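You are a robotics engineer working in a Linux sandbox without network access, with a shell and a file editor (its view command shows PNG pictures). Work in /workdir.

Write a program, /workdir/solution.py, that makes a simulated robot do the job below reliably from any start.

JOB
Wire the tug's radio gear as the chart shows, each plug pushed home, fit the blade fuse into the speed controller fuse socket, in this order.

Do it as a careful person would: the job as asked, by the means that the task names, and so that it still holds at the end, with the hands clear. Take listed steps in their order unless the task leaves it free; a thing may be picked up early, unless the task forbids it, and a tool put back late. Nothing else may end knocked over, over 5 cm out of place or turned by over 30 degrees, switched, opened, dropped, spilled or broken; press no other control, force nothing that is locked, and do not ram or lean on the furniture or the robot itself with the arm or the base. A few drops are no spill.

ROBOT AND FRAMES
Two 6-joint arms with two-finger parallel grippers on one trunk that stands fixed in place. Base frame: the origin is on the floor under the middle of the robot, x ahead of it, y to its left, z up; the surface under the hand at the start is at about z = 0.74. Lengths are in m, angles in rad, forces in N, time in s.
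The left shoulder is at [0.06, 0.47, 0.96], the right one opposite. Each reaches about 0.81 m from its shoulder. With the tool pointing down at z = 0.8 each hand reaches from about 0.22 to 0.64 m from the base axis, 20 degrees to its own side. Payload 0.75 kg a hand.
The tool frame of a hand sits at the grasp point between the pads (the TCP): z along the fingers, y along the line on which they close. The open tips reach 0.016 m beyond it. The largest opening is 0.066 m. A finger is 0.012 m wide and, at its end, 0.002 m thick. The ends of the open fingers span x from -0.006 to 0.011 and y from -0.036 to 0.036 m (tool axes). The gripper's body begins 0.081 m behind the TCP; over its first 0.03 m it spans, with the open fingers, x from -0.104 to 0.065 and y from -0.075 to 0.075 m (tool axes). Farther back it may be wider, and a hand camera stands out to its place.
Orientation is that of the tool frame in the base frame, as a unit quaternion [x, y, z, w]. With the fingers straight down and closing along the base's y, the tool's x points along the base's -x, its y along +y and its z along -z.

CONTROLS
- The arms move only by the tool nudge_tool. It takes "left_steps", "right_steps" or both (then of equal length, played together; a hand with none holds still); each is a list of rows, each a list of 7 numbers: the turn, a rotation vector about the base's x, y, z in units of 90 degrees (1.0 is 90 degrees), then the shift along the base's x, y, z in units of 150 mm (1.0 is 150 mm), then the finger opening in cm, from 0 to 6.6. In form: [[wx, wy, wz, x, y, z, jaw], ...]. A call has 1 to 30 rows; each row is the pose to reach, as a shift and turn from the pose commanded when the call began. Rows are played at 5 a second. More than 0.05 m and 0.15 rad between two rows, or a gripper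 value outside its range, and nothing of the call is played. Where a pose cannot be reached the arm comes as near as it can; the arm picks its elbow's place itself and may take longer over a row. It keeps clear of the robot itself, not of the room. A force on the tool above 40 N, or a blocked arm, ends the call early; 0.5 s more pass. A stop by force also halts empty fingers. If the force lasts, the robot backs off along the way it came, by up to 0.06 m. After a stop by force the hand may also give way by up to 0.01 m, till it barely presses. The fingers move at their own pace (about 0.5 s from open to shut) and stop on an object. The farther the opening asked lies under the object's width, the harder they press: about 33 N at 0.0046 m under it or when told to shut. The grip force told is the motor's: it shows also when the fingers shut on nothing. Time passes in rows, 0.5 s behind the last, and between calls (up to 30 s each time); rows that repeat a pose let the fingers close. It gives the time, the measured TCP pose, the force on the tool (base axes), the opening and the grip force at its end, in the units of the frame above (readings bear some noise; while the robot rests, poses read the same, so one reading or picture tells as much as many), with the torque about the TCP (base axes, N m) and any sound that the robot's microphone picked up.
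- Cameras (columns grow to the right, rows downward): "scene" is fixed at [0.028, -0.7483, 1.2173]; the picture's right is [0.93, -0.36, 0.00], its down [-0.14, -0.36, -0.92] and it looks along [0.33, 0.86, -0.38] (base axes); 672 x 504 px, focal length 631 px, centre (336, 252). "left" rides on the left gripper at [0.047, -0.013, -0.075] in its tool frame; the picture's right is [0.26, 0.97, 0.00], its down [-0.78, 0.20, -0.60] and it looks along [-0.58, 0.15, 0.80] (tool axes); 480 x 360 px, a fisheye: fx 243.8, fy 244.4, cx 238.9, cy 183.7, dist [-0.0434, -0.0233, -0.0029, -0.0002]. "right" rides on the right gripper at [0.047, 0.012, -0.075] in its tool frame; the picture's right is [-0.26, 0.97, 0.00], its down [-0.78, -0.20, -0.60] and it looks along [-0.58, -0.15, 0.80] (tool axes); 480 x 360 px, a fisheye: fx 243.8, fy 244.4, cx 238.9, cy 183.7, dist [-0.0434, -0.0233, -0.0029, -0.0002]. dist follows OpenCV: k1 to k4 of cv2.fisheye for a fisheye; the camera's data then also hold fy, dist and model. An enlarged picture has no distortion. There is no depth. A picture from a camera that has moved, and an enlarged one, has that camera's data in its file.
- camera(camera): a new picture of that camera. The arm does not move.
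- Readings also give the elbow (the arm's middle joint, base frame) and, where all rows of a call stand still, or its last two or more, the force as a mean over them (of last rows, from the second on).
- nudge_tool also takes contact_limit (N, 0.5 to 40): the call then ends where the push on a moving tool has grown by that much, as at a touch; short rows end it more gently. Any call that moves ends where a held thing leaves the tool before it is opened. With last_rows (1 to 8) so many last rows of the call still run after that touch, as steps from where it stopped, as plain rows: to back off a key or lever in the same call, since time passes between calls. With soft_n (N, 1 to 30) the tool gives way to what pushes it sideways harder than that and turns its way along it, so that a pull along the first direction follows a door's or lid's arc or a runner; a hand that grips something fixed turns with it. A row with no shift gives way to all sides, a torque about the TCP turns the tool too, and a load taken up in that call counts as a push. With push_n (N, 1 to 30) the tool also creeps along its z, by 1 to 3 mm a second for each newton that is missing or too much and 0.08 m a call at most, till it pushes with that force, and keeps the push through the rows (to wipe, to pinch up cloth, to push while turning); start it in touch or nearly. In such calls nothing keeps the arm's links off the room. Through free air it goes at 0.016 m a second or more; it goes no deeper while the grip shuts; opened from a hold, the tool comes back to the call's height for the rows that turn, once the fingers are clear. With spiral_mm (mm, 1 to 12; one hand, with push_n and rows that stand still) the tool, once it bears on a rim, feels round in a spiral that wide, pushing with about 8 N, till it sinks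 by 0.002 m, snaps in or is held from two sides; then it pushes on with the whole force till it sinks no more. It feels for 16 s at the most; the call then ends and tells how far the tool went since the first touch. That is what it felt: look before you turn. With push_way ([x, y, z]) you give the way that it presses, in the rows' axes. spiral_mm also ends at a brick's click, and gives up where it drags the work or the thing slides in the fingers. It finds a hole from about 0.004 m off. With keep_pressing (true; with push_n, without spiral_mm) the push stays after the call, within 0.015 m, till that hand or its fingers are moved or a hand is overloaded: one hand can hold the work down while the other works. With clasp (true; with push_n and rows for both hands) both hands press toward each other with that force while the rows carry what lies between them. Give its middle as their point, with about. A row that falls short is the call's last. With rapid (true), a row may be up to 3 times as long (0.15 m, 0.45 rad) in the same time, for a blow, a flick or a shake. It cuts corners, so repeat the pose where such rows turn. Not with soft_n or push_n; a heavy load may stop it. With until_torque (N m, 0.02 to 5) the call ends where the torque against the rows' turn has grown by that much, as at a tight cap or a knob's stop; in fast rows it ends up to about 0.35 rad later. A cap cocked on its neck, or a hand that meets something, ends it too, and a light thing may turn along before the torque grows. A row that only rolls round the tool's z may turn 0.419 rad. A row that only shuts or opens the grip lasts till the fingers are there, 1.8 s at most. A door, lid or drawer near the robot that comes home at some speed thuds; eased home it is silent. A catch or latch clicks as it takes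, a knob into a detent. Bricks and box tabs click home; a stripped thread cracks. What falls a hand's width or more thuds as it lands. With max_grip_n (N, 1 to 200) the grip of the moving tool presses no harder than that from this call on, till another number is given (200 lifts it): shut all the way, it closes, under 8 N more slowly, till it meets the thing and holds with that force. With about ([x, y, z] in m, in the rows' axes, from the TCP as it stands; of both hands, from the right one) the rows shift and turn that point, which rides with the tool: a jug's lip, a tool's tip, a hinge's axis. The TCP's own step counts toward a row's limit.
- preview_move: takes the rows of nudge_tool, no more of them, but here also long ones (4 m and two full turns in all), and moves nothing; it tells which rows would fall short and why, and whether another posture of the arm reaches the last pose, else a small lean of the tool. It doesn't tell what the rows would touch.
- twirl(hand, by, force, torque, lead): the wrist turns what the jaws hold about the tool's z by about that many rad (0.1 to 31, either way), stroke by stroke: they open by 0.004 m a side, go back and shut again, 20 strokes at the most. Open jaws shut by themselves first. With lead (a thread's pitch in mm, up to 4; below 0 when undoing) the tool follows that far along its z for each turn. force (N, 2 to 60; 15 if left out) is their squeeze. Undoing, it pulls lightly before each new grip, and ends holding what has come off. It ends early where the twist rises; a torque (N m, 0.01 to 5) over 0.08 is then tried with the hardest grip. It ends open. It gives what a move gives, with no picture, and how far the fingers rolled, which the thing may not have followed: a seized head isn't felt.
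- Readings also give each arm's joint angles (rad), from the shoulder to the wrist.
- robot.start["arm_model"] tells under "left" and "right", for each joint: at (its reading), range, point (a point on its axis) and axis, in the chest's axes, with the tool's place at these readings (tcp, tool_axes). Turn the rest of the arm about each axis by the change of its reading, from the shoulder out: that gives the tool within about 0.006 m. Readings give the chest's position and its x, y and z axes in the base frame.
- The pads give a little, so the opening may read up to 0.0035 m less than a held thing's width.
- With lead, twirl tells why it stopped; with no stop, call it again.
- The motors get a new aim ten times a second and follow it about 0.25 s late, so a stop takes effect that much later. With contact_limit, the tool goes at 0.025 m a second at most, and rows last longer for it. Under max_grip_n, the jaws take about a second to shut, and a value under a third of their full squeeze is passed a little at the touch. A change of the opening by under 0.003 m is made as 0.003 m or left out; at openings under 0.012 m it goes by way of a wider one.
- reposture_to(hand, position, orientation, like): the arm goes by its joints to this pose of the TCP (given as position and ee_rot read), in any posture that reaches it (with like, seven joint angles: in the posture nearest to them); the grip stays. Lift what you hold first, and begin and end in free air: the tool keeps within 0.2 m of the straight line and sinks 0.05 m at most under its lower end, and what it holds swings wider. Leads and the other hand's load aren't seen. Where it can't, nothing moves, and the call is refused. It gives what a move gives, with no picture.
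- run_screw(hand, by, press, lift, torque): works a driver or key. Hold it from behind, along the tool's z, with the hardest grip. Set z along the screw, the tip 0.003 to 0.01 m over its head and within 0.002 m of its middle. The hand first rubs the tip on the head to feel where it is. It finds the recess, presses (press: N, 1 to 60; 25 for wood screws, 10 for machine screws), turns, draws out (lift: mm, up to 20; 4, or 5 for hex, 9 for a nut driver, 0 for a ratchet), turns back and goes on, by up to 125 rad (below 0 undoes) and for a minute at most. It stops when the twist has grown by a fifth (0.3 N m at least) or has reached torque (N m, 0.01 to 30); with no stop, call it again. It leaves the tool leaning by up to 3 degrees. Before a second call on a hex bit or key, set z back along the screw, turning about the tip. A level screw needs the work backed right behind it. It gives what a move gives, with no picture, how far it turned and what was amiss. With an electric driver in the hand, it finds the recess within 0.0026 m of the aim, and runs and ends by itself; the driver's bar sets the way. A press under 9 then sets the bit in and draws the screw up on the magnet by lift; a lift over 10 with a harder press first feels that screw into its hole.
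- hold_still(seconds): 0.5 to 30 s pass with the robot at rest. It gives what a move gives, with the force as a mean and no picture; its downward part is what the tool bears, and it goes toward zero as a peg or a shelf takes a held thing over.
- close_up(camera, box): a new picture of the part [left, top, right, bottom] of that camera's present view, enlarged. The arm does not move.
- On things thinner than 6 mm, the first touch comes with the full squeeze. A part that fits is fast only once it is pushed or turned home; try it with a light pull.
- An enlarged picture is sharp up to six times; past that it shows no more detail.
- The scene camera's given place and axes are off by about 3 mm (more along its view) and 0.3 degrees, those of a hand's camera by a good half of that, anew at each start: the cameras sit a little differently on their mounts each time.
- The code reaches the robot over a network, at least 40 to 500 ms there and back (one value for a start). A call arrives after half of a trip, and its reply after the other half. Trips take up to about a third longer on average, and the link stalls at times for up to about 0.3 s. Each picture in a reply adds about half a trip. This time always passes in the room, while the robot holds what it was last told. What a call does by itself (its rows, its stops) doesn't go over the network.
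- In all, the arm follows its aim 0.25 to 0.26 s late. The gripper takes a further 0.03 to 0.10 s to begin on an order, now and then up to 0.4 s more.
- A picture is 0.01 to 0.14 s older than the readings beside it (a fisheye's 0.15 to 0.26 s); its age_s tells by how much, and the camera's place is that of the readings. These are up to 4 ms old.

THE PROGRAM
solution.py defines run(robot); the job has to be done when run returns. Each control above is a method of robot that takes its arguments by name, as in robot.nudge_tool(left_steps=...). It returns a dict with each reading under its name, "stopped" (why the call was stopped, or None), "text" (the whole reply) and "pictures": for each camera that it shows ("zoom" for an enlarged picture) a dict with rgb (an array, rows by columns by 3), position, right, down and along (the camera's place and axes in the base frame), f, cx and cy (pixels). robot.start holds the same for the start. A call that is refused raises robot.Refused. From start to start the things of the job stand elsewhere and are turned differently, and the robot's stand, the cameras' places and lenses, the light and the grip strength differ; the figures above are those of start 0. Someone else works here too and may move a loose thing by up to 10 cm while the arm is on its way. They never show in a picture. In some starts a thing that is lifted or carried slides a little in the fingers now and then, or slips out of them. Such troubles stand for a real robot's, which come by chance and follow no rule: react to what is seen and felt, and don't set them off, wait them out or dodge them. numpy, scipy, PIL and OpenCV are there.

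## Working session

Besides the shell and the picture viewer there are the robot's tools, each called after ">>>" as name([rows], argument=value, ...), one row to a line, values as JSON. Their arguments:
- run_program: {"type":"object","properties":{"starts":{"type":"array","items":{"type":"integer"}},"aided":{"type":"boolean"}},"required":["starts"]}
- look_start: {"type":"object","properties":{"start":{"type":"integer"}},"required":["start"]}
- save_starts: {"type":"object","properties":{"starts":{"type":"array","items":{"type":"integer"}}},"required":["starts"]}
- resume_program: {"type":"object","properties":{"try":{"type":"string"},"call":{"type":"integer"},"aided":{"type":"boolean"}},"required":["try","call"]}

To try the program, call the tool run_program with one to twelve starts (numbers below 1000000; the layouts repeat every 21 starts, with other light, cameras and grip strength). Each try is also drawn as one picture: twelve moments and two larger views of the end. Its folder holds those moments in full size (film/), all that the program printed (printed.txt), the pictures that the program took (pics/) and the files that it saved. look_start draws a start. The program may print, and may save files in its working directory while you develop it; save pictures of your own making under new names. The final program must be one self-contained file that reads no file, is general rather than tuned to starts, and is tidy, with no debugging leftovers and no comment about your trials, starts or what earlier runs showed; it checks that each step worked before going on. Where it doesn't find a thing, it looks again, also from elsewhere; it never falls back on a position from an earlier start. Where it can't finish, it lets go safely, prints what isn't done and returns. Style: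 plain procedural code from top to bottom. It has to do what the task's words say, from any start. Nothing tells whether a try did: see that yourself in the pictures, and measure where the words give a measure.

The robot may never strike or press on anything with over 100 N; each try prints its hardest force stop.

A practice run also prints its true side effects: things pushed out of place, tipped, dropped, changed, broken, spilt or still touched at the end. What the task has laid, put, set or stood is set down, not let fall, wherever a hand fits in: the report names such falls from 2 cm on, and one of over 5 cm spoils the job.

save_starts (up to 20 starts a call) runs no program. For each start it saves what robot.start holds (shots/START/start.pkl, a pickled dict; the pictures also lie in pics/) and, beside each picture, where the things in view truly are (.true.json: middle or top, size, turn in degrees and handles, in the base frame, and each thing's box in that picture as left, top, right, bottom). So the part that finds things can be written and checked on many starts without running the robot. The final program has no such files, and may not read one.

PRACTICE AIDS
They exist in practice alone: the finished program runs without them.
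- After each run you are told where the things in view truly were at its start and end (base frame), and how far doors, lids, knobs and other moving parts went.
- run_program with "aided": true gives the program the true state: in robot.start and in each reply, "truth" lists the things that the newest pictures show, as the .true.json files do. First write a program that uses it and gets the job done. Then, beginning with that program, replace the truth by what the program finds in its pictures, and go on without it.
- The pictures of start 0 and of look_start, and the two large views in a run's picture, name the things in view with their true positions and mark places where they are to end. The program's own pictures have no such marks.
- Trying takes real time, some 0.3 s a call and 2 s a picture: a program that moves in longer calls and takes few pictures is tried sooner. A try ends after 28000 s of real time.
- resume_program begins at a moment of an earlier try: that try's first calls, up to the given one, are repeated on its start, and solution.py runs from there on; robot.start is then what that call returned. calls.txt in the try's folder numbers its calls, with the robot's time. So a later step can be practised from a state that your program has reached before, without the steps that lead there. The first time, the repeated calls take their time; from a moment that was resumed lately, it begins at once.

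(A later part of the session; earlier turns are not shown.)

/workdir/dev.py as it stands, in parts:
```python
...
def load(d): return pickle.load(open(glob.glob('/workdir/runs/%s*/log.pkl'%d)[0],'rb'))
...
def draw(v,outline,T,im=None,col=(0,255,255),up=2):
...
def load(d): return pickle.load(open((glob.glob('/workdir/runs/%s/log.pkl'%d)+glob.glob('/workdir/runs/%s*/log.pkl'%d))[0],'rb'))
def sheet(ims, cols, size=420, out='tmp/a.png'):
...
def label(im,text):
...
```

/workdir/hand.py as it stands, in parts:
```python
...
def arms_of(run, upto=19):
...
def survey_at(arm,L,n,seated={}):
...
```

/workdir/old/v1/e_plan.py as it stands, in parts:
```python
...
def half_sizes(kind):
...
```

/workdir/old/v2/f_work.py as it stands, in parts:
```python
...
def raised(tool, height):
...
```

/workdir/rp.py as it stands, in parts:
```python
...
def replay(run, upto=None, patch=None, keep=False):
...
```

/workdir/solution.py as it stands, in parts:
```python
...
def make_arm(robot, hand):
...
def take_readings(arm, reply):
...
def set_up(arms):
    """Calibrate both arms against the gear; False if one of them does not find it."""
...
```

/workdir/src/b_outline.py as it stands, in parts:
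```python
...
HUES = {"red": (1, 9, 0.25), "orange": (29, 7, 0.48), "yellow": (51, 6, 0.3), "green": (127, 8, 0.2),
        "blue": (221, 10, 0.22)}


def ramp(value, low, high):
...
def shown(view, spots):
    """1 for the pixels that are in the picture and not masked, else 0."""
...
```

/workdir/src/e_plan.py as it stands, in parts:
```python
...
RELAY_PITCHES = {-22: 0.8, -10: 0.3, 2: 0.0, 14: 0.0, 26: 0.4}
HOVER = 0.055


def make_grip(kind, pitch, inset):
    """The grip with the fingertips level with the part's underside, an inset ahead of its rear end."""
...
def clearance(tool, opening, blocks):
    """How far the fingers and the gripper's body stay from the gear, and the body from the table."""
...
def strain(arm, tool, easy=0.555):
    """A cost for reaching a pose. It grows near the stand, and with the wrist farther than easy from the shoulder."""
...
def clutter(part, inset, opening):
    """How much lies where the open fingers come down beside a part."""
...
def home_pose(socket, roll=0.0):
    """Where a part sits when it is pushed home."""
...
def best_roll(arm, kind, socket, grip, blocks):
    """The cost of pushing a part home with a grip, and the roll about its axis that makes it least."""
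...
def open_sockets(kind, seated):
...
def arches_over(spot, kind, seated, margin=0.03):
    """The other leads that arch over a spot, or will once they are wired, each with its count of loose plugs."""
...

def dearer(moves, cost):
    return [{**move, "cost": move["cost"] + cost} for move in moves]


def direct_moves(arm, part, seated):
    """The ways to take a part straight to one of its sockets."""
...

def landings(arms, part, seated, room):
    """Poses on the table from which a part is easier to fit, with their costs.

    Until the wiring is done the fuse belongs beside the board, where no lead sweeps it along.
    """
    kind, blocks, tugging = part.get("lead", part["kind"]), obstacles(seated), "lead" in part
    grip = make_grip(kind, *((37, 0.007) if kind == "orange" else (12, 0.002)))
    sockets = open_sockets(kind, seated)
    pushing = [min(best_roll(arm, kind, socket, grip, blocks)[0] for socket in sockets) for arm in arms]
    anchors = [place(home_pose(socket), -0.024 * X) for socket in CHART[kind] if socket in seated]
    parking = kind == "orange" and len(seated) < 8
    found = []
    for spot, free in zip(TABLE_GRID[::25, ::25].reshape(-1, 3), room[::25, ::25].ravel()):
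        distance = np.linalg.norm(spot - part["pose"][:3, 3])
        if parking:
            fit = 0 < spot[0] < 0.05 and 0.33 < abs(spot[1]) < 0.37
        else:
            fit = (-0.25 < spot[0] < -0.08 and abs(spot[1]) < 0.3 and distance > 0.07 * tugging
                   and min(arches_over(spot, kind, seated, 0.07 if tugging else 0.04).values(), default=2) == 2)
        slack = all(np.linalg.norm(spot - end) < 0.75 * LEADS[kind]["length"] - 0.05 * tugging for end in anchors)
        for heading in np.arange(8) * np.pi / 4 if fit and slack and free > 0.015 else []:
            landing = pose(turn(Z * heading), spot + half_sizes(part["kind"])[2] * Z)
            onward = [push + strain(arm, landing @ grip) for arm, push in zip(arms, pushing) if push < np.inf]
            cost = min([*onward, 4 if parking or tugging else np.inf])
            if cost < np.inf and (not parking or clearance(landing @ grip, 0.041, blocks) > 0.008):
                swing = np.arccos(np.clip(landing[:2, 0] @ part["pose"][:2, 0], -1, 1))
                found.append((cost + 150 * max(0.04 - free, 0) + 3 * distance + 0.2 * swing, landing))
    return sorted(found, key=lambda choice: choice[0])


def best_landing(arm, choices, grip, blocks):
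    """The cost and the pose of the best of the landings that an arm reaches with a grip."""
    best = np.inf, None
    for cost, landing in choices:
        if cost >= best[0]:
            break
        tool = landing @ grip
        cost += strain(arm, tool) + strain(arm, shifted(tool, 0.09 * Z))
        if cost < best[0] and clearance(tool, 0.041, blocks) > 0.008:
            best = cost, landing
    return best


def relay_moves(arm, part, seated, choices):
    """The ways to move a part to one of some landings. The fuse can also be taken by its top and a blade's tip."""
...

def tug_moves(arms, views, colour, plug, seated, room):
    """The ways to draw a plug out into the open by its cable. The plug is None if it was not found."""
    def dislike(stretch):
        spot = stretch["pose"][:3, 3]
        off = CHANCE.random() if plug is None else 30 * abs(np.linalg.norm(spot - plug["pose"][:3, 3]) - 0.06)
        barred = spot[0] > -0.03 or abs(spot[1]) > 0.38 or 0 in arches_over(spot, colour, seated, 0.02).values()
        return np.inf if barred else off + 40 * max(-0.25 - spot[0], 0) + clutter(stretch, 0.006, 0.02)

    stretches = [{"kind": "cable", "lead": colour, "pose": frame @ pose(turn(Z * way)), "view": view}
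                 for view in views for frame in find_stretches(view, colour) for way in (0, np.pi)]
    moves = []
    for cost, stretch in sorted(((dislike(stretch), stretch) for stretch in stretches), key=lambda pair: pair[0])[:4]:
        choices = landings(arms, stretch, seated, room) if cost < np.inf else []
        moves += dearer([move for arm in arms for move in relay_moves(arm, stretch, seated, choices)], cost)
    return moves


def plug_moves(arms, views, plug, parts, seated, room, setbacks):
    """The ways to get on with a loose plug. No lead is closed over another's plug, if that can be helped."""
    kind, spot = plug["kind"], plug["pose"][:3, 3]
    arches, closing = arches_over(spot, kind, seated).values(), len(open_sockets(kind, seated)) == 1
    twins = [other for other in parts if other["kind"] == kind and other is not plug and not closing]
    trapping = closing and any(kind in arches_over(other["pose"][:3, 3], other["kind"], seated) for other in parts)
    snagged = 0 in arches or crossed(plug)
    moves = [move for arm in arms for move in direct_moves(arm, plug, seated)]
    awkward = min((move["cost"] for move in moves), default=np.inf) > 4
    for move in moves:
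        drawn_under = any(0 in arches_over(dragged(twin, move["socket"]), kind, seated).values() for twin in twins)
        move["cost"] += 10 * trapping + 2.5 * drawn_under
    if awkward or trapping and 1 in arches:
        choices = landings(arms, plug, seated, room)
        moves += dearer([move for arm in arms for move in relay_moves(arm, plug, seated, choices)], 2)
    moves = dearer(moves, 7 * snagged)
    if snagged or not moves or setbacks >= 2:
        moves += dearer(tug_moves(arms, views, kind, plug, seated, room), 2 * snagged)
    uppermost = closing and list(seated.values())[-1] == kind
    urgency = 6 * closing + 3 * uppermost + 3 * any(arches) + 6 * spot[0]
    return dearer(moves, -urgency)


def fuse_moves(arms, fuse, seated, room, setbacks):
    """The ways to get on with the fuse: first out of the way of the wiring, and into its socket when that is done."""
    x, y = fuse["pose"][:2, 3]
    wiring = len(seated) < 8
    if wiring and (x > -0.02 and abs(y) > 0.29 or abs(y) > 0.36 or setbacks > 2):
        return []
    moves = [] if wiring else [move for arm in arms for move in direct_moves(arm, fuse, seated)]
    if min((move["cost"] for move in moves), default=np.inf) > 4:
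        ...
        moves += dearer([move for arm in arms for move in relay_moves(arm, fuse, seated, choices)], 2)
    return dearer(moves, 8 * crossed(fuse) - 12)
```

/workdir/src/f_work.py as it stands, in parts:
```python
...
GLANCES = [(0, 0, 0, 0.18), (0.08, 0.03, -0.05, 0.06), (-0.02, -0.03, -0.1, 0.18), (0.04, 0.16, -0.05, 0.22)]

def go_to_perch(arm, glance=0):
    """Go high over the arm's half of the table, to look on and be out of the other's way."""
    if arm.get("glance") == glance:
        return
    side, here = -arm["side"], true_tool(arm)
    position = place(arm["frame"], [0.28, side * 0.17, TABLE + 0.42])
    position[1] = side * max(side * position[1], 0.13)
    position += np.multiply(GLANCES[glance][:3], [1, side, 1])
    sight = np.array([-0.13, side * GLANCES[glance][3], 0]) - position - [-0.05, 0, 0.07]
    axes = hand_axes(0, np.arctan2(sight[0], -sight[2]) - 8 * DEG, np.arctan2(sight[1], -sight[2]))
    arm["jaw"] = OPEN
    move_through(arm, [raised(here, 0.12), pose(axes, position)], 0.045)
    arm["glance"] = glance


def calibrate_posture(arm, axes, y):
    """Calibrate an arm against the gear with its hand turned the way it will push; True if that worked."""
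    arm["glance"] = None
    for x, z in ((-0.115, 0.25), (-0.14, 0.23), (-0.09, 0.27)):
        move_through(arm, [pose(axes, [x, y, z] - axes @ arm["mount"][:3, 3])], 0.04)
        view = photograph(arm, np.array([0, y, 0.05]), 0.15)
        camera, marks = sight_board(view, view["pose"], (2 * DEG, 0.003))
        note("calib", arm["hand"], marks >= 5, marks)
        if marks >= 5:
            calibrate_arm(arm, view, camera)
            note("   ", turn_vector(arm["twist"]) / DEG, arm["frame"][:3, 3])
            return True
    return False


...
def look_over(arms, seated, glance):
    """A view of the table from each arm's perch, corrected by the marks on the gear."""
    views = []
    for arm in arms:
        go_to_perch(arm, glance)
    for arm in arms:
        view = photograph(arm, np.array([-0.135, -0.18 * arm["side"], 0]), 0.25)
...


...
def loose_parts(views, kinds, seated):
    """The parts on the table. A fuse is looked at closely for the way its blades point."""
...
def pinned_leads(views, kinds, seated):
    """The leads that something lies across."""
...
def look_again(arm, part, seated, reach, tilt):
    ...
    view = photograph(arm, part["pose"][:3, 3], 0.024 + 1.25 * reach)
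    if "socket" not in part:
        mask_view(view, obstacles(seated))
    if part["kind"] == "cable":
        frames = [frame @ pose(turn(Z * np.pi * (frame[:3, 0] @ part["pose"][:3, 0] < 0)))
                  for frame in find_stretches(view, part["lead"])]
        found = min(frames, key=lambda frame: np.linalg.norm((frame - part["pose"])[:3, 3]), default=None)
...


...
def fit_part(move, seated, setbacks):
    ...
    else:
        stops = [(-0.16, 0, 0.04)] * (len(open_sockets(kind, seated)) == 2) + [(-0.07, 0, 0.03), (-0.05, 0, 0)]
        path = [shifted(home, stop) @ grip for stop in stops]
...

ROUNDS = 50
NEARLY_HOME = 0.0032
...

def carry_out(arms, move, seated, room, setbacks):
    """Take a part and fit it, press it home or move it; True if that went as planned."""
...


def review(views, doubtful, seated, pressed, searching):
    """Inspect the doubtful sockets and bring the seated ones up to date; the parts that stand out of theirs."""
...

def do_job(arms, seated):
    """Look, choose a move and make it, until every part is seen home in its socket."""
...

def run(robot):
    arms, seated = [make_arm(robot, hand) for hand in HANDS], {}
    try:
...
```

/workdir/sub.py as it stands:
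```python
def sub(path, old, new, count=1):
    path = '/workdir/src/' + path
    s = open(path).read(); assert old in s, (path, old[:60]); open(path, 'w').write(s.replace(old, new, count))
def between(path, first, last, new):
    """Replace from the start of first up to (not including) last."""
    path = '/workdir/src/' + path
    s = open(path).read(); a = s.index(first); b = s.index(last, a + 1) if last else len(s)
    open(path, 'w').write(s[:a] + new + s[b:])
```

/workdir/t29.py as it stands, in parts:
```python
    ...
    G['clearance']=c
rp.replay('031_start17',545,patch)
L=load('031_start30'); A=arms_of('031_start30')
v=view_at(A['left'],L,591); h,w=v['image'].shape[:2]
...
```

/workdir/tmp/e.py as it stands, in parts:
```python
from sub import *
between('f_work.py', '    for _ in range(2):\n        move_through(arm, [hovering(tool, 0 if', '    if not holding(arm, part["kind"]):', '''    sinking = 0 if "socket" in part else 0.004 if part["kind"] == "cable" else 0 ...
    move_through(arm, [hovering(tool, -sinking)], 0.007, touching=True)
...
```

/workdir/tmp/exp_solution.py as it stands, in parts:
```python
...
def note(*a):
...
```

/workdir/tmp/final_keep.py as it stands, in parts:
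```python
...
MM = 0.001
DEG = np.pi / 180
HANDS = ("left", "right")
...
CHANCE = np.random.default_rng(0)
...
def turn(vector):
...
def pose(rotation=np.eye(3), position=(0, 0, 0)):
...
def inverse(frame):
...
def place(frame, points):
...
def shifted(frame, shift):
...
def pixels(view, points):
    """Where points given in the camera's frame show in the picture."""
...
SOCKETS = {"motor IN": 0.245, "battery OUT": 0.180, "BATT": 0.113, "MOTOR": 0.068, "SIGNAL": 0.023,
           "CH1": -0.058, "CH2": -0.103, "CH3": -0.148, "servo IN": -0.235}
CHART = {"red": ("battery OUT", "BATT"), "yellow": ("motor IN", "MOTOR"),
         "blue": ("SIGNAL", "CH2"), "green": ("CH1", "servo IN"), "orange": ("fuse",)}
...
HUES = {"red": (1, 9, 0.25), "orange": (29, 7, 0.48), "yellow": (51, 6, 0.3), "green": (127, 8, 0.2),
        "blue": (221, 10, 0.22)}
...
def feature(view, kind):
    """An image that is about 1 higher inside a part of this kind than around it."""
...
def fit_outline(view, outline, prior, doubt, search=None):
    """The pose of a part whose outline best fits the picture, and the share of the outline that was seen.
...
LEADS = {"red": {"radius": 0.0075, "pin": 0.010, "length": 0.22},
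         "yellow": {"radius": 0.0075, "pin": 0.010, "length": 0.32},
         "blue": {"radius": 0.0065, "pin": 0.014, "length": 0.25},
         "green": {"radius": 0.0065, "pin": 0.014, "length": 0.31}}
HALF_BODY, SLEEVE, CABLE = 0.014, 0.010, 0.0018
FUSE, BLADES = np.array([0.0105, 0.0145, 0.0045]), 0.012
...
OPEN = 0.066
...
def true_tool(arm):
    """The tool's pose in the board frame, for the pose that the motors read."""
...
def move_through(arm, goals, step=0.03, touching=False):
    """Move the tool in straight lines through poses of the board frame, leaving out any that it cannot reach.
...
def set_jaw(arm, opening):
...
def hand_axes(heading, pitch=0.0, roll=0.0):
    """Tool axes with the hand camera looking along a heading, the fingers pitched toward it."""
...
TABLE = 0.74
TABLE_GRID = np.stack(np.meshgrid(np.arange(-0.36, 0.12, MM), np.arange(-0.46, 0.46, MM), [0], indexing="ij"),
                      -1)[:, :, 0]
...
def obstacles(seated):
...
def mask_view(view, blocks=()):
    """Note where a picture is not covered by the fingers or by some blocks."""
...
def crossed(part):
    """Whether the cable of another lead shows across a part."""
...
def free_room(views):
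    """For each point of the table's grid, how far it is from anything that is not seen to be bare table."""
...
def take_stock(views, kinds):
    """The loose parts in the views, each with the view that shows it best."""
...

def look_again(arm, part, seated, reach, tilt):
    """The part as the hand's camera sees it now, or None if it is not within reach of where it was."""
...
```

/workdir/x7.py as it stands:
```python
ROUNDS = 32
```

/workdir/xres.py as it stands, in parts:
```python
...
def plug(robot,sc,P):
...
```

```bash
cd /workdir && cat > t30.py <<'EOF'
from dev import *
import rp, gc
cases = [('031_start30', 591), ('031_start31', 21), ('030_start20', 23), ('033_start104', 21), ('033_start104', 23), ('031_start41', 21), ('030_start9', 21), ('031_start17', 605), ('031_start37', 26), ('031_start36', 23), ('031_start35', 22)]
keep = []
for run in sorted({c[0] for c in cases}):
    ns = [n for r, n in cases if r == run]
    fits, G = rp.replay(run, max(ns) + 1, keep=max(ns) < 100) if max(ns) < 100 else (None, None)
    if fits is None: continue
    for f in fits:
        if f['who'] == 'look_again' and f['n'] in ns:
            f['view'] = {k: v for k, v in f['view'].items() if k not in HUES and k != 'arm'}; f['run'] = run; keep.append(f)
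    del fits, G; gc.collect()
pickle.dump(keep, open('tmp/fuse_again.pkl', 'wb')); print(len(keep))
EOF
./py t30.py; cat > t31.py <<'EOF'
from dev import *
keep = pickle.load(open('tmp/fuse_again.pkl', 'rb')); ims = []; fs = []
for f in keep:
    v = dict(f['view']); T, seen = fit_outline(v, fuse_outline, f['prior'], f['doubt'], f['search'])
    ims.append(label(draw(v, fuse_outline, T), '%s %d %.2f %.2f' % (f['run'], f['n'], f['seen'], seen)))
    fs.append(cv2.cvtColor((feature(v, 'orange') * 255).astype(np.uint8), cv2.COLOR_GRAY2BGR))
    c = pixels(v, place(inverse(v['pose']) @ T, [[0, 0, FUSE[2]]]))[0].astype(int); px = v['image'][c[1]-3:c[1]+3, c[0]-3:c[0]+3].mean((0, 1))
    print(f['run'], f['n'], px.round(), 'hue', cv2.cvtColor(px[None, None], cv2.COLOR_RGB2HSV)[0, 0, 0].round(1), 'sat', ((px.max() - px.min()) / (px.max() + 8)).round(2))
n = 5
sheet(ims[:n] + fs[:n] + ims[n:] + [ims[0] * 0] * (2 * n - len(ims)) + fs[n:], n, 340)
EOF
./py t31.py
```

```text
9
030_start20 23 [202. 137. 104.] hue 20.5 sat 0.47
030_start9 21 [213. 127.  73.] hue 23.2 sat 0.63
031_start31 21 [207. 128.  85.] hue 21.2 sat 0.57
031_start35 22 [136. 135. 135.] hue 21.9 sat 0.01
031_start36 23 [159.  80.  24.] hue 25.0 sat 0.81
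031_start37 26 [167.  84.  29.] hue 24.0 sat 0.79
031_start41 21 [233. 158. 118.] hue 21.0 sat 0.48
033_start104 21 [201. 134.  97.] hue 21.1 sat 0.5
033_start104 23 [170. 114.  87.] hue 19.7 sat 0.47
```

View /workdir/tmp/a.png

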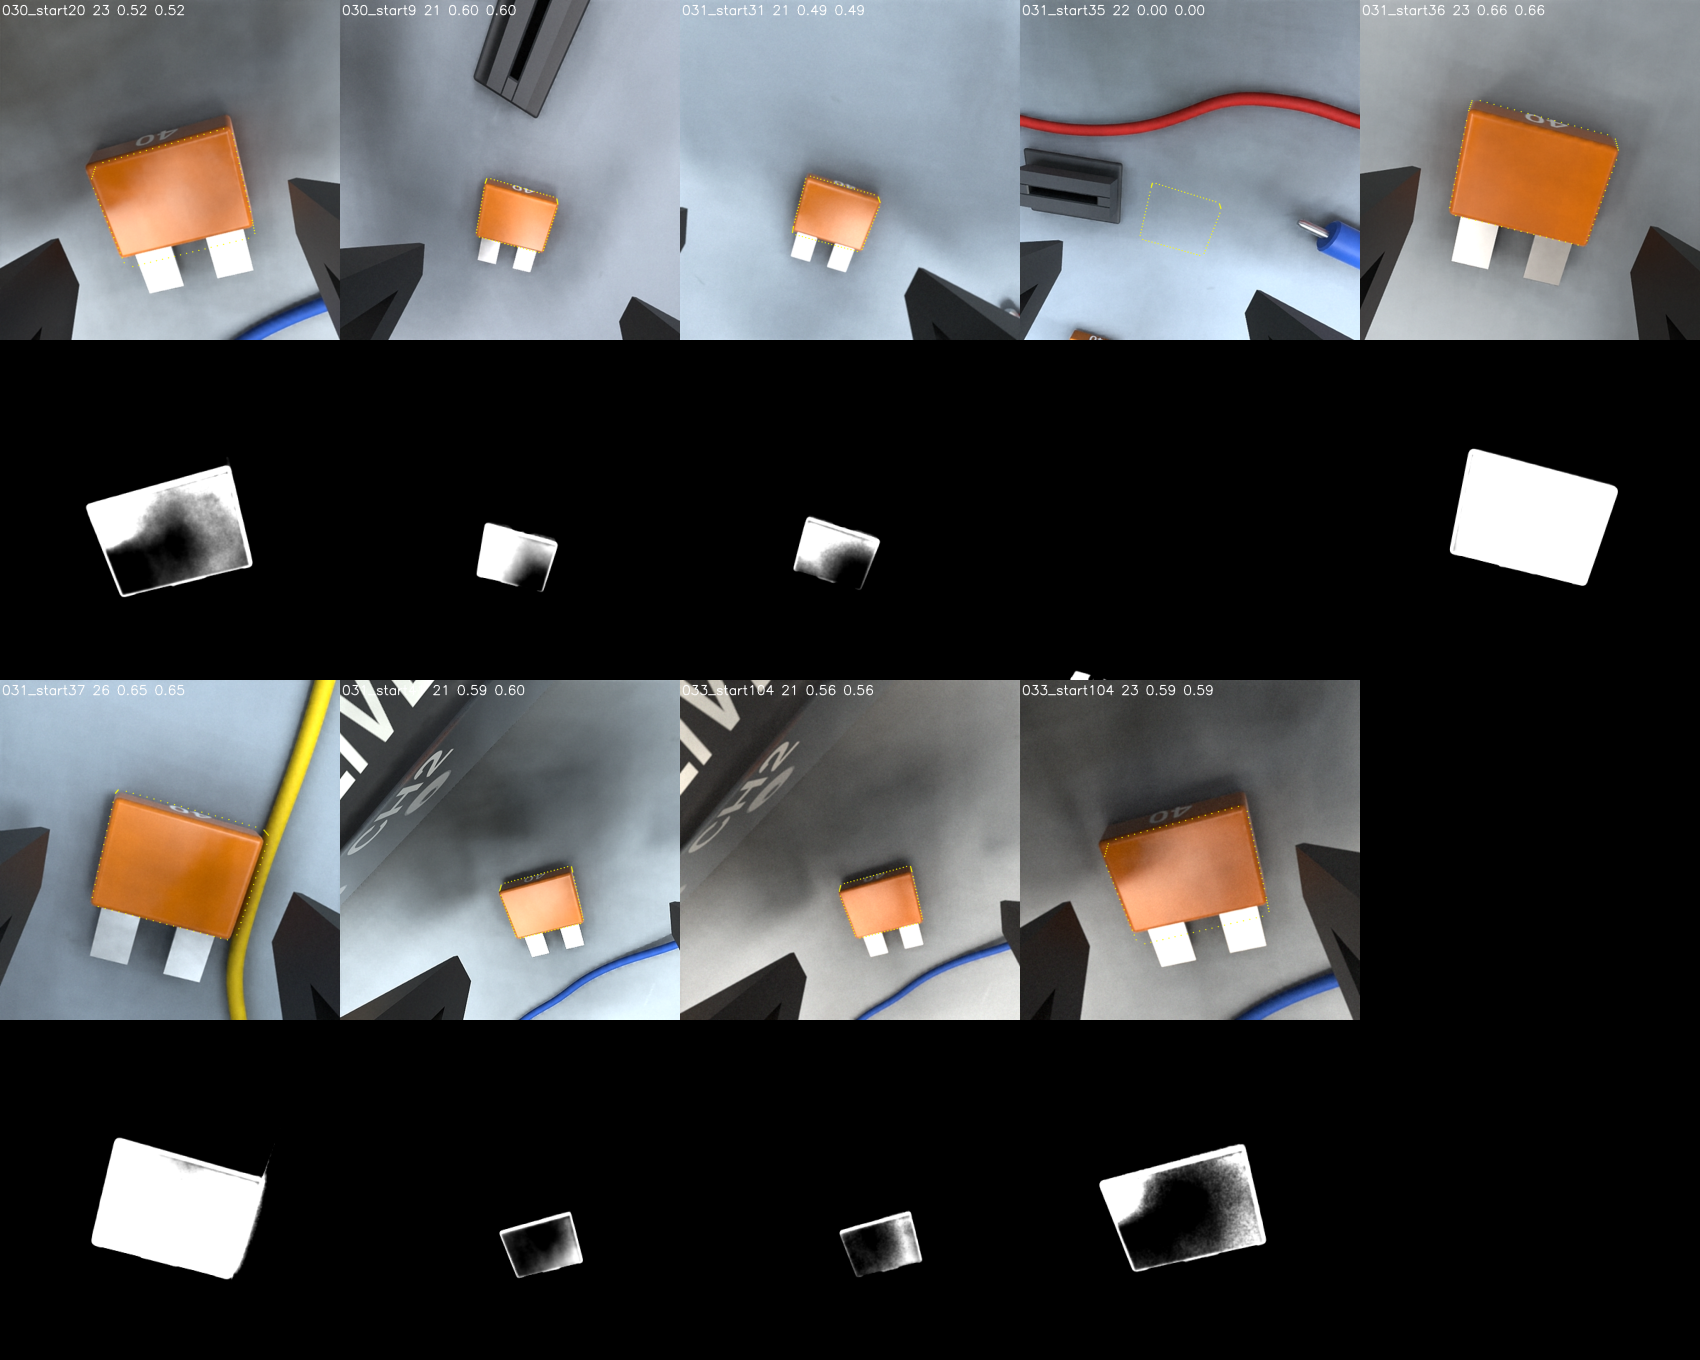

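```bash
cd /workdir && mkdir -p old/v6 && cp src/*.py old/v6/ && cat > tmp/edit.py <<'EOF'
import sys; sys.path.insert(0, '/workdir')
from sub import *
between('b_outline.py', 'def feature(view, kind):', 'def line_marks', '''def tint(view, hue, spread, pale):
    """From 0 to 1: how much each pixel has a hue, and more than a pale saturation."""
    top, bottom = view["image"].max(2), view["image"].min(2)
    off = abs((cv2.cvtColor(view["image"], cv2.COLOR_RGB2HSV)[..., 0] - hue + 180) % 360 - 180)
    return ramp((top - bottom) / (top + 8), pale, pale + 0.18) * ramp(off, 1.7 * spread, spread)


def feature(view, kind):
    """An image that is about 1 higher inside a part of this kind than around it."""
    if kind not in view:
        if kind == "dark":
            view[kind] = -2 * np.log(view["image"].max(2) + 10)
        elif kind == "white":
            view[kind] = 2 * np.log(view["image"].min(2) + 10)
        elif kind == "orange":  # Overexposed, it turns paler and its hue strays.
            hue, spread, pale = HUES[kind]
            burnt = ramp(view["rgb"][..., 0].astype(np.float32), 240, 252)
            view[kind] = tint(view, hue + 2 * burnt, spread + 3 * burnt, pale - 0.14 * burnt)
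        else:
            view[kind] = tint(view, *HUES[kind])
    return view[kind]


''')
EOF
python3 tmp/edit.py; sed -i "s/v = dict(f\['view'\]); T/v = dict(f['view']); v['orange'] = np.maximum(feature(v, 'orange'), tint(v, 22, 8, 0.2)); T/" t31.py; ./py t31.py >/dev/null
```

```text
(no output)
```

View /workdir/tmp/a.png

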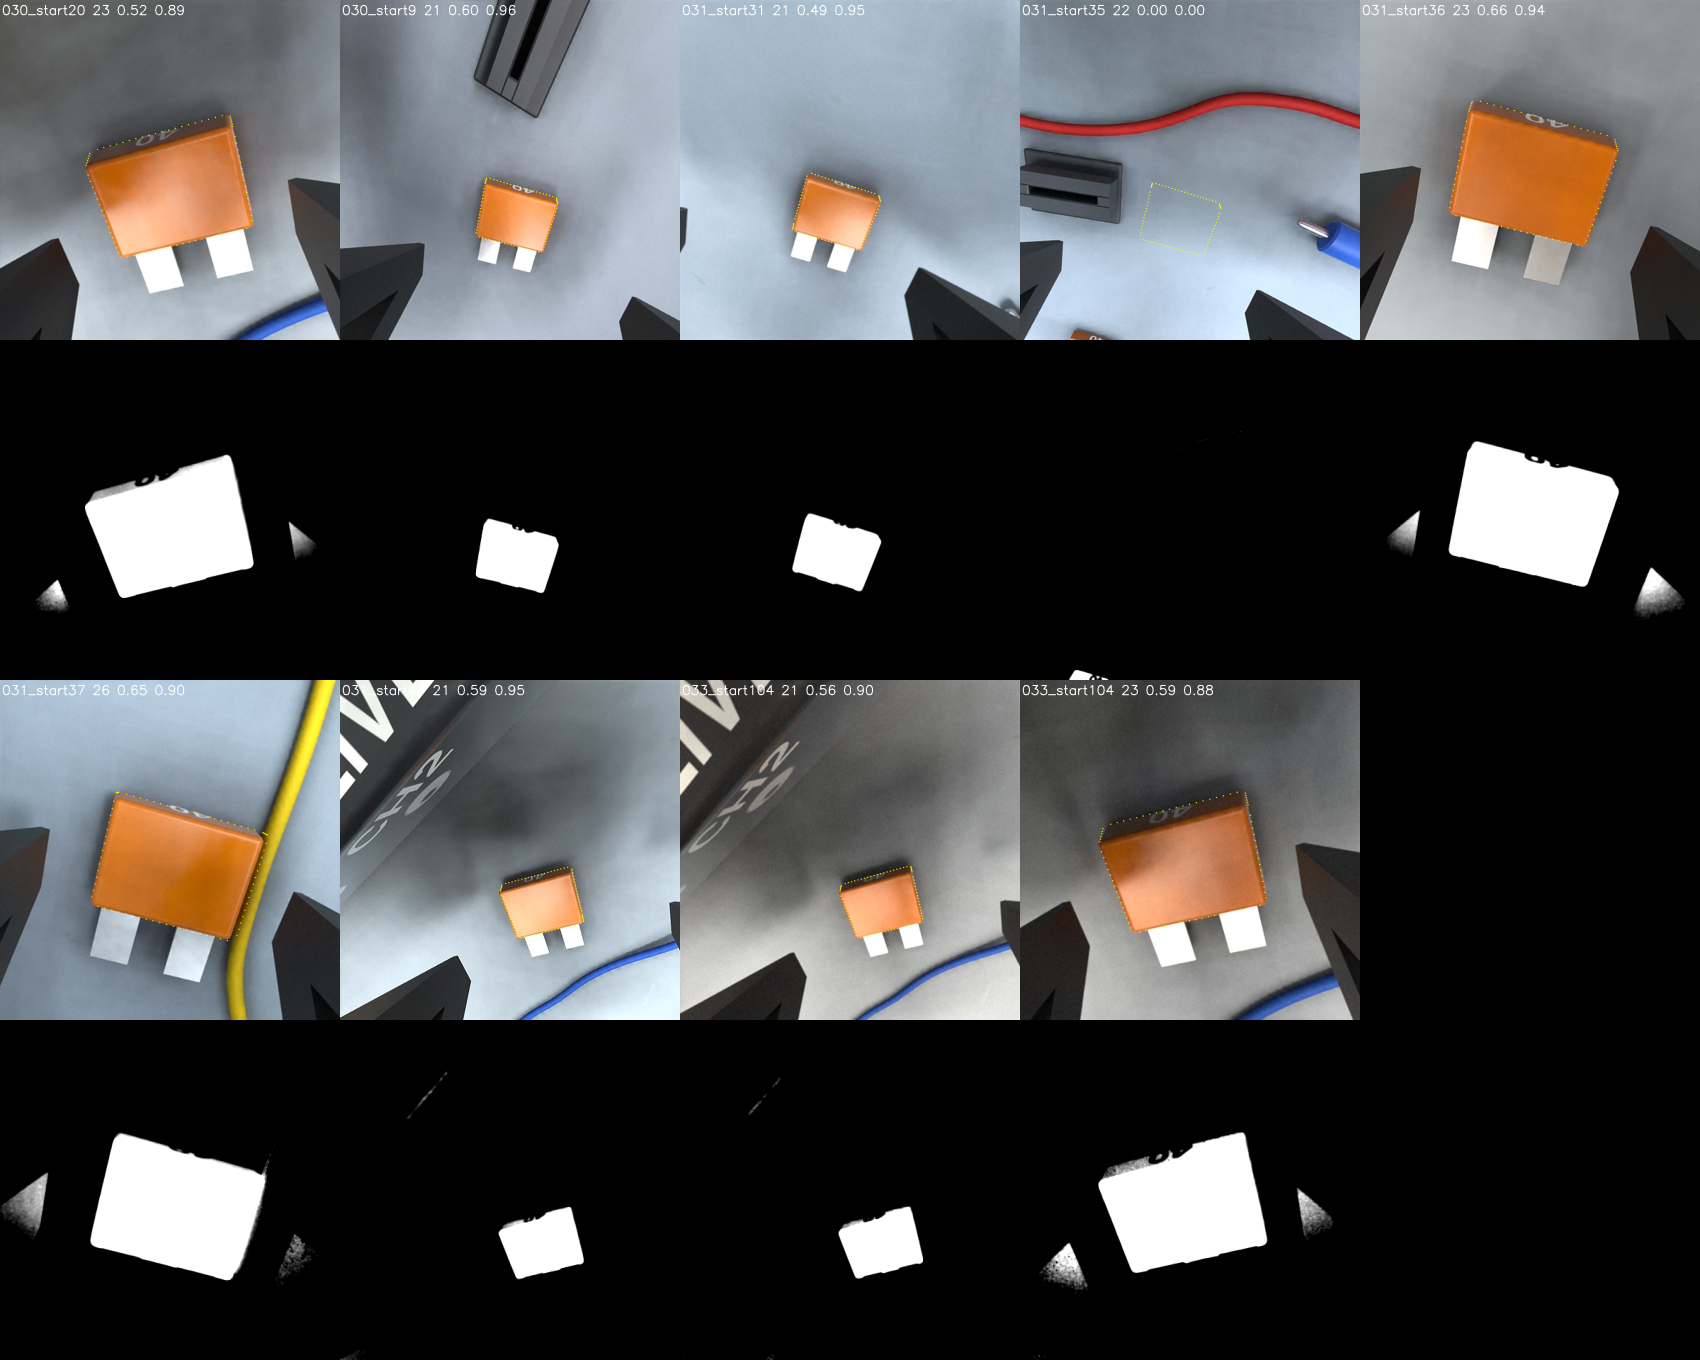

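```bash
cd /workdir && cat > tmp/edit.py <<'EOF'
import sys; sys.path.insert(0, '/workdir')
from sub import *
# lenient tint for the loose fuse
sub('f_work.py', '''    if "socket" not in part:
        mask_view(view, obstacles(seated))
    if part["kind"] == "cable":
''', '''    if "socket" not in part:
        mask_view(view, obstacles(seated))
        view["orange"] = np.maximum(feature(view, "orange"), tint(view, *GLARING_ORANGE))
    if part["kind"] == "cable":
''')
sub('b_outline.py', '''        "blue": (221, 10, 0.22)}
''', '''        "blue": (221, 10, 0.22)}
GLARING_ORANGE = 22, 8, 0.2
''')
# perch
between('f_work.py', 'def go_to_perch(arm, glance=0):', 'def calibrate_posture', '''def go_to_perch(arm, glance=0):
    """Go high over the arm's half of the table, to look on and be out of the other's way; True if it got up there.

    The fingers stay narrow on the way, so that leads slip off them. A hand that is caught tries other ways out.
    """
    if arm.get("glance") == glance:
        return True
    side = -arm["side"]
    position = place(arm["frame"], [0.28, side * 0.17, TABLE + 0.42])
    position[1] = side * max(side * position[1], 0.13)
    position += np.multiply(GLANCES[glance][:3], [1, side, 1])
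    sight = np.array([-0.13, side * GLANCES[glance][3], 0]) - position - [-0.05, 0, 0.07]
    axes = hand_axes(0, np.arctan2(sight[0], -sight[2]) - 8 * DEG, np.arctan2(sight[1], -sight[2]))
    for way_out in (0 * X, X, -X, Y, -Y):
        clear = raised(true_tool(arm), 0.09)
        aside = shifted(raised(clear, 0.11), 0.035 * way_out)
        move_through(arm, [clear, aside, raised(aside, 0.16), pose(axes, position)], 0.045)
        if true_tool(arm)[2, 3] > 0.25:
            set_jaw(arm, OPEN)
            arm["glance"] = glance
            return True
        note("CAUGHT", arm["hand"], true_tool(arm)[:3, 3])
    return False


''')
sub('f_work.py', '''    """A view of the table from each arm's perch, corrected by the marks on the gear."""
    views = []
    for arm in arms:
        go_to_perch(arm, glance)
''', '''    """A view of the table from each arm's perch, corrected by the marks on the gear; None if a hand is caught."""
    if not all(go_to_perch(arm, glance) for arm in sorted(arms, key=lambda arm: true_tool(arm)[2, 3])):
        return None
    views = []
''')
# detour only for a twin near the gear
sub('f_work.py', '''stops = [(-0.16, 0, 0.04)] * (len(open_sockets(kind, seated)) == 2) + [''', '''stops = [(-0.16, 0, 0.04)] * move["detour"] + [''')
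sub('e_plan.py', '''def dearer(moves, cost):''', '''def overhang(plug, socket):
    """How close to the table's near edge a plug lies, if its lead pushes it on when the other end goes into a socket."""
    slack = np.linalg.norm(plug["pose"][:2, 3] - [-0.038, SOCKETS[socket]]) < LEADS[plug["kind"]]["length"]
    return slack * max(NEAR_RIM - plug["pose"][0, 3], 0)


def dearer(moves, cost):'''.replace('How close to the table\'s near edge a plug lies, if its lead pushes it on when the other end goes into a socket.',
   'How far out on the table\'s near rim a plug lies, if it is pushed on when its twin goes into a socket.'))
sub('e_plan.py', 'HOVER = 0.055\n', 'HOVER = 0.055\nNEAR_RIM = -0.255\n')
sub('e_plan.py', '''        move["cost"] += 10 * trapping + 2.5 * drawn_under
''', '''        move["cost"] += 10 * trapping + 2.5 * drawn_under + 150 * sum(overhang(twin, move["socket"]) for twin in twins)
        move["detour"] = not closing and all(twin["pose"][0, 3] > -0.2 for twin in twins)
''')
sub('e_plan.py', '''    """The ways to get on with a loose plug. No lead is closed over another's plug, if that can be helped."""
''', '''    """The ways to get on with a loose plug.

    No lead is closed over another's plug, if that can be helped. A detour keeps a trailing twin off the gear.
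    """
''')
between('e_plan.py', 'def landings(', 'def best_landing', '''def landings(arms, part, seated, room):
    """Poses on the table from which a part, or the plug that a cable tows, is easier to fit, with their costs.

    Until the wiring is done the fuse belongs beside the board, where no lead sweeps it along.
    """
    kind, blocks, tugging = part.get("lead", part["kind"]), obstacles(seated), "lead" in part
    grip = make_grip(kind, *((37, 0.007) if kind == "orange" else (12, 0.002)))
    sockets, here, towed = open_sockets(kind, seated), part["pose"][:3, 3], part.get("towed", np.eye(4))
    pushing = [min(best_roll(arm, kind, socket, grip, blocks)[0] for socket in sockets) for arm in arms]
    parking = kind == "orange" and len(seated) < 8
    found = []
    for spot, free in zip(TABLE_GRID[::25, ::25].reshape(-1, 3), room[::25, ::25].ravel()):
        distance = np.linalg.norm(spot - here)
        if parking:
            fit = 0 < spot[0] < 0.05 and 0.33 < abs(spot[1]) < 0.37
        else:
            fit = (-0.25 < spot[0] < -0.08 and abs(spot[1]) < 0.3 and distance > 0.05 * tugging
                   and min(arches_over(spot, kind, seated, 0.07 if tugging else 0.04).values(), default=2) == 2)
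        slack = all(np.linalg.norm(spot - end) < max(np.linalg.norm(here - end), leash(part))
                    for end in anchors(kind, seated))
        for heading in np.arange(8) * np.pi / 4 if fit and slack and free > 0.015 else []:
            landing = pose(turn(Z * heading), spot + half_sizes(part["kind"])[2] * Z)
            after = landing @ towed
            onward = [push + strain(arm, after @ grip) for arm, push in zip(arms, pushing) if push < np.inf]
            cost = min([*onward, 4 if parking or tugging else np.inf]) + 100 * max(NEAR_RIM - after[0, 3], 0)
            if cost < np.inf and (not parking or clearance(landing @ grip, 0.041, blocks) > 0.008):
                swing = np.arccos(np.clip(landing[:2, 0] @ part["pose"][:2, 0], -1, 1))
                found.append((cost + 150 * max(0.04 - free, 0) + 3 * distance + 0.2 * swing, landing))
    return sorted(found, key=lambda choice: choice[0])


''')
sub('e_plan.py', 'def landings(', '''def anchors(kind, seated):
    """Where a lead's cable leaves its seated plugs."""
    return [place(home_pose(socket), -(HALF_BODY + SLEEVE) * X) for socket in CHART[kind] if socket in seated]


def leash(part):
    """How far from its seated end a plug, or a stretch of its cable, can surely be taken."""
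    return part["leash"] if "leash" in part else 0.75 * LEADS[part["kind"]]["length"]


def landings(''')
between('e_plan.py', 'def tug_moves(', 'def plug_moves', '''def tug_moves(arms, views, colour, plug, seated, room):
    """The ways to draw a plug out into the open by its cable.

    A plug that was not found is None. It is taken to lie beyond the cable's far end.
    """
    length, root = LEADS[colour]["length"], (anchors(colour, seated) or [-0.1 * X])[0]

    def stretch_at(frame, view):
        spot = frame[:3, 3]
        if plug is None:
            towed = pose(turn(Z * np.pi * (frame[:3, 0] @ (spot - root) < 0))) @ pose(position=[0.09, 0, 0.005])
            off, spare = CHANCE.random() + 10 * (length - np.linalg.norm(spot - root)), 0
        else:
            towed = inverse(frame) @ plug["pose"]
            off, spare = 30 * abs(np.linalg.norm(towed[:3, 3]) - 0.06), 0.75 * length - np.linalg.norm(towed[:3, 3])
        stretch = {"kind": "cable", "lead": colour, "pose": frame, "view": view, "towed": towed, "leash": spare}
        barred = spot[0] > -0.03 or abs(spot[1]) > 0.38 or 0 in arches_over(spot, colour, seated, 0.02).values()
        return np.inf if barred else off + 40 * max(NEAR_RIM - spot[0], 0) + clutter(stretch, 0.006, 0.02), stretch

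    stretches = [stretch_at(frame @ pose(turn(Z * way)), view)
                 for view in views for frame in find_stretches(view, colour) for way in (0, np.pi)]
    moves = []
    for cost, stretch in sorted(stretches, key=lambda pair: pair[0])[:6]:
        choices = landings(arms, stretch, seated, room) if cost < np.inf else []
        moves += dearer([move for arm in arms for move in relay_moves(arm, stretch, seated, choices)], cost)
    return moves


''')
sub('e_plan.py', 'return dearer(moves, 8 * crossed(fuse) - 12)', 'return dearer(moves, 12 * crossed(fuse) - 16)')
between('f_work.py', 'ROUNDS = 50', 'def carry_out', '''MOST_MOVES = 45
NEARLY_HOME = 0.0032


def choose_move(arms, views, parts, seated, room, record, searching):
    """The best thing to do next, or None.

    The uppermost lead goes first, so that no two wind round each other. What has failed at a spot is put off, and so is
    moving a thing about once more. After a long search, a lead is pulled at to bring a plug to light.
    """
    wiring, setbacks = [kind for kind in LEADS if open_sockets(kind, seated)], record["setbacks"]
    pinned = pinned_leads(views, wiring + ["orange"] * bool(wiring), seated)
    note("SURVEY", pinned, [(p["kind"], np.round(p["pose"][:2, 3] / MM).tolist(), round(np.arctan2(p["pose"][1, 0], p["pose"][0, 0]) / DEG)) for p in parts])
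    moves, loose = [], [part for part in parts if "socket" not in part]
    for part in parts:
        kind = part["kind"]
        if "socket" in part:
            moves += dearer([move for arm in arms for move in direct_moves(arm, part, seated)], -12)
        elif kind == "orange":
            moves += fuse_moves(arms, part, seated, room, setbacks[kind])
        else:
            moves += plug_moves(arms, views, part, loose, seated, room, setbacks[kind])
    for kind in wiring if searching else []:
        if not moves or all(part["kind"] != kind for part in parts):
            moves += dearer(tug_moves(arms, views, kind, None, seated, room), 3)

    def failed(move):
        return sum(np.linalg.norm((move["part"]["pose"] - spot)[:2, 3]) < 0.015 for spot in record["failures"])

    def shifts(move):
        return ("landing" in move) * record["shifted"].count(move["part"].get("lead", move["part"]["kind"]))

    def cost(move):
        part = move["part"]
        kind = part.get("lead", part["kind"])
        winding = 0 if kind not in pinned or "socket" in part else 6 if "lead" in part else 14
        return move["cost"] + winding + 2 * failed(move) + 1.5 * shifts(move) + setbacks[kind] * (1 + CHANCE.random())

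    return min((move for move in moves if searching or max(failed(move), shifts(move)) < 3), key=cost, default=None)


''')
between('f_work.py', 'def do_job(', 'def run(robot)', '''def next_move(arms, seated, doubtful, record, first_glance):
    """Look, from elsewhere if need be, until there is a move to make: the move and the free room, or None twice."""
    for glance in range(first_glance, 2 * len(GLANCES) + 1):
        views = look_over(arms, seated, glance % len(GLANCES))
        if views is None:
            break
        searching = glance >= len(GLANCES) - 1
        stuck = review(views, doubtful, seated, record["pressed"], searching)
        if len(seated) == 9 and not doubtful:
            break
        if len(stuck) == len(doubtful):
            views = [mask_view(view, obstacles(seated)) for view in views]
            parts = loose_parts(views, [kind for kind in CHART if open_sockets(kind, seated)], seated)
            room = free_room(views)
            move = choose_move(arms, views, stuck + parts, seated, room, record, searching)
            if move is not None:
                return move, room
    return None, None


def do_job(arms, seated):
    """Look, choose a move and make it, until every part is seen home in its socket."""
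    record = {"setbacks": dict.fromkeys(CHART, 0), "failures": [], "shifted": [], "pressed": set()}
    doubtful, socket = {}, None
    for _ in range(MOST_MOVES):
        move, room = next_move(arms, seated, doubtful, record, int(socket == "fuse"))
        if move is None:
            return
        part, socket = move["part"], move.get("socket")
        kind = part.get("lead", part["kind"])
        done = carry_out(arms, move, seated, room, record["setbacks"][kind])
        if socket is not None:
            doubtful[socket] = kind
        if not done:
            record["setbacks"][kind] += 1
            record["failures"].append(part["pose"])
        elif socket is None:
            record["setbacks"][kind] += 0.5
            record["shifted"].append(kind)
        else:
            seated[socket], record["shifted"] = kind, []
            if part.get("out", 1) < NEARLY_HOME:
                record["pressed"].add(socket)
            elif len(seated) >= 8:
                doubtful.update(seated)


''')
EOF
python3 tmp/edit.py && python3 final.py | head -1 && echo "MOST_MOVES = 26" > x7.py && cat > t32.py <<'EOF'
"""Show the planner's best moves at logged surveys."""
from hand import *
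def plan(run, n, seated, top=6, searching=False, setbacks=None):
    L = load(run); A = arms_of(run); arms = [A[h] for h in HANDS]
    views = [survey_at(A[h], L, n + k, seated) for k, h in enumerate(HANDS)]
    kinds = [k for k in LEADS if open_sockets(k, seated)]
    parts = take_stock(views, kinds); room = free_room(views); moves = []; t = time.process_time()
    for p in parts: moves += [dict(m, of=p) for m in plug_moves(arms, views, p, parts, seated, room, (setbacks or {}).get(p['kind'], 0))]
    for k in kinds if searching else []:
        if all(p['kind'] != k for p in parts): moves += [dict(m, of=dict(kind=k, pose=np.eye(4))) for m in dearer(tug_moves(arms, views, k, None, seated, room), 3)]
    print(run, n, 'time %.1f' % (time.process_time() - t)); shown = set()
    for m in sorted(moves, key=lambda m: m['cost']):
        key = (id(m['of']['pose']) if m['of']['pose'][0, 3] else 0, m['part']['kind'], m.get('socket'))
        if key in shown or len(shown) >= top: continue
        shown.add(key); d = lambda T: '(%d %d %d)' % (*(T[:2, 3] / MM), np.arctan2(T[1, 0], T[0, 0]) / DEG)
        print('  %.1f' % m['cost'], m['arm']['hand'], m['of']['kind'], d(m['of']['pose']), m['part']['kind'], d(m['part']['pose']), m.get('socket') or d(m['landing']) + ' after ' + d(m['landing'] @ m['part'].get('towed', np.eye(4))), 'pitch', m['pitch'], m.get('detour', ''))
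if __name__ == '__main__':
    s = {'CH1': 'green', 'servo IN': 'green', 'SIGNAL': 'blue'}
    plan('033_start106', 211, s, 10)
    plan('033_start106', 233, s, 10)
    s.update({'MOTOR': 'yellow', 'CH2': 'blue'})
    for n in (363, 403, 420, 437): plan('033_start106', n, s, 6, True, {'red': 2})
EOF
./py t32.py
```

```text
1704 lines; unused: set() ; longest 120
033_start106 211 time 2.3
  -4.4 left blue (-87 -140 -32) cable (-143 -71 -68) (-159 40 -90) after (-132 -44 -53) pitch 2 
  -2.0 left red (-145 166 107) red (-145 166 107) battery OUT pitch 12 True
  -0.0 left red (-41 -73 -65) cable (-63 -13 -72) (-184 40 -90) after (-182 -23 -83) pitch 2 
  1.3 left red (-145 166 107) red (-145 166 107) BATT pitch 12 True
  5.5 left yellow (-300 168 95) yellow (-300 168 95) motor IN pitch 12 False
  6.3 left yellow (-300 168 95) yellow (-300 168 95) MOTOR pitch 20 False
  9.1 right blue (-87 -140 -32) blue (-87 -140 -32) CH2 pitch 20 False
  9.6 right red (-41 -73 -65) red (-41 -73 -65) (-184 -84 -45) after (-184 -84 -45) pitch -10 
  9.7 left yellow (-263 -193 -84) yellow (-263 -193 -84) MOTOR pitch 12 False
  10.5 left yellow (-263 -193 -84) yellow (-263 -193 -84) motor IN pitch 12 False
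033_start106 233 time 1.8
  -2.0 left red (-145 166 107) red (-145 166 107) battery OUT pitch 12 True
  0.0 left red (-41 -73 -66) cable (-61 -19 -70) (-84 140 -90) after (-84 82 -85) pitch 2 
  1.3 left red (-145 166 107) red (-145 166 107) BATT pitch 12 True
  2.8 left blue (-186 -74 -79) blue (-186 -74 -79) CH2 pitch 20 False
  5.5 left yellow (-300 168 95) yellow (-300 168 95) motor IN pitch 12 False
  6.3 left yellow (-300 168 95) yellow (-300 168 95) MOTOR pitch 20 False
  9.7 right red (-41 -73 -66) red (-41 -73 -66) (-209 -134 -45) after (-209 -134 -45) pitch -10 
  9.7 left yellow (-263 -193 -84) yellow (-263 -193 -84) MOTOR pitch 12 False
  10.5 left yellow (-263 -193 -84) yellow (-263 -193 -84) motor IN pitch 12 False
033_start106 363 time 1.7
  -1.8 left red (-99 95 86) cable (-99 38 88) (-184 40 89) after (-186 96 87) pitch 2 
  -1.1 left red (-99 95 86) red (-99 95 86) battery OUT pitch 12 False
  -0.3 left red (-99 95 86) red (-99 95 86) BATT pitch 12 False
  1.5 left red (-230 -105 -134) red (-230 -105 -134) BATT pitch 12 True
  1.9 left red (-230 -105 -134) cable (-178 -74 15) (-209 -9 45) after (-239 -62 -104) pitch 2 
  2.3 left red (-230 -105 -134) red (-230 -105 -134) battery OUT pitch 12 True
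033_start106 403 time 2.3
  1.5 left red (-184 91 93) cable (-164 33 -39) (-209 -9 -45) after (-224 49 87) pitch 2 
  3.7 left red (-184 91 93) red (-184 91 93) battery OUT pitch 12 True
  4.4 left yellow (0 0 0) cable (-251 139 157) (-184 165 135) after (-248 228 135) pitch 2 
  4.5 left red (-184 91 93) red (-184 91 93) BATT pitch 12 True
  6.0 left red (-138 -145 -95) cable (-139 9 -49) (-209 15 -45) after (-196 -139 -91) pitch 2 
  8.5 left red (-138 -145 -95) red (-138 -145 -95) BATT pitch 20 True
033_start106 420 time 2.4
  1.9 left red (-250 7 145) cable (-197 -20 167) (-184 40 180) after (-242 56 157) pitch 2 
  4.1 left red (-250 7 145) red (-250 7 145) battery OUT pitch 12 True
  4.4 left yellow (0 0 0) cable (-252 139 -21) (-184 165 -45) after (-248 228 134) pitch 2 
  4.9 left red (-250 7 145) red (-250 7 145) BATT pitch 12 True
  5.4 left red (-128 -158 -93) cable (-154 -28 163) (-184 40 180) after (-123 -77 -77) pitch 2 
  8.6 left red (-128 -158 -93) red (-128 -158 -93) BATT pitch 20 False
033_start106 437 time 2.3
  2.2 left red (-287 -80 -151) cable (-229 -65 174) (-209 -9 -135) after (-235 -63 -101) pitch 2 
  4.2 left red (-121 -150 -88) cable (-160 -62 -167) (-209 -9 180) after (-190 -104 -101) pitch 2 
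  4.4 left red (-287 -80 -151) red (-287 -80 -151) BATT pitch 20 True
  4.5 left yellow (0 0 0) cable (-231 130 154) (-184 165 135) after (-248 228 135) pitch 2 
  5.2 left red (-287 -80 -151) red (-287 -80 -151) battery OUT pitch 20 True
  8.1 left red (-121 -150 -88) red (-121 -150 -88) BATT pitch 20 False
```

```bash
cd /workdir && cat > tmp/edit.py <<'EOF'
import sys; sys.path.insert(0, '/workdir')
from sub import *
sub('e_plan.py', 'moves += dearer(tug_moves(arms, views, kind, plug, seated, room), 2 * snagged)',
 'moves += dearer(tug_moves(arms, views, kind, plug, seated, room), 2 if snagged else 3 * bool(moves))')
EOF
python3 tmp/edit.py; cat xcommon.py | head; cat build.sh; cat > x13.py <<'EOF'
MOST_MOVES = 18
FROM = '033_start106'; SEATED = {'CH1': 'green', 'servo IN': 'green', 'SIGNAL': 'blue', 'MOTOR': 'yellow'}
def run(robot):
    old = pickle.load(open('/workdir/runs/%s/log.pkl' % FROM, 'rb'))[0]
    now = robot.start; robot.start = old
    arms, seated = [make_arm(robot, hand) for hand in HANDS], dict(SEATED)
    del old
    for arm in arms: take_readings(arm, now)
    set_up(arms)
    do_job(arms, seated)
    note("SEATED", len(seated), seated); print(seated)
EOF
./mk x13.py; sed -n 283,287p runs/033_start106/calls.txt; tail -30 solution.py | head -5
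```

```text
cd /workdir; cat src/*.py $1 xlog.py > solution.py; python3 -c "import solution"
283 453.3 s nudge_tool
284 455.7 s nudge_tool
285 459.4 s nudge_tool
286 459.6 s close_up
287 460.1 s close_up
            if 'left_position' in r:
                extra = [l for l in r['text'].split('\n') if not l.startswith(('stops so far', 'stopped in', 'left_', 'right_', 'time_s', 'chest', 'left joints', 'right joints'))]
                if extra or r['stopped']: note('   <%d> %s %s' % (len(LOG) - 1, r['stopped'], extra))
            return r
        return call
```

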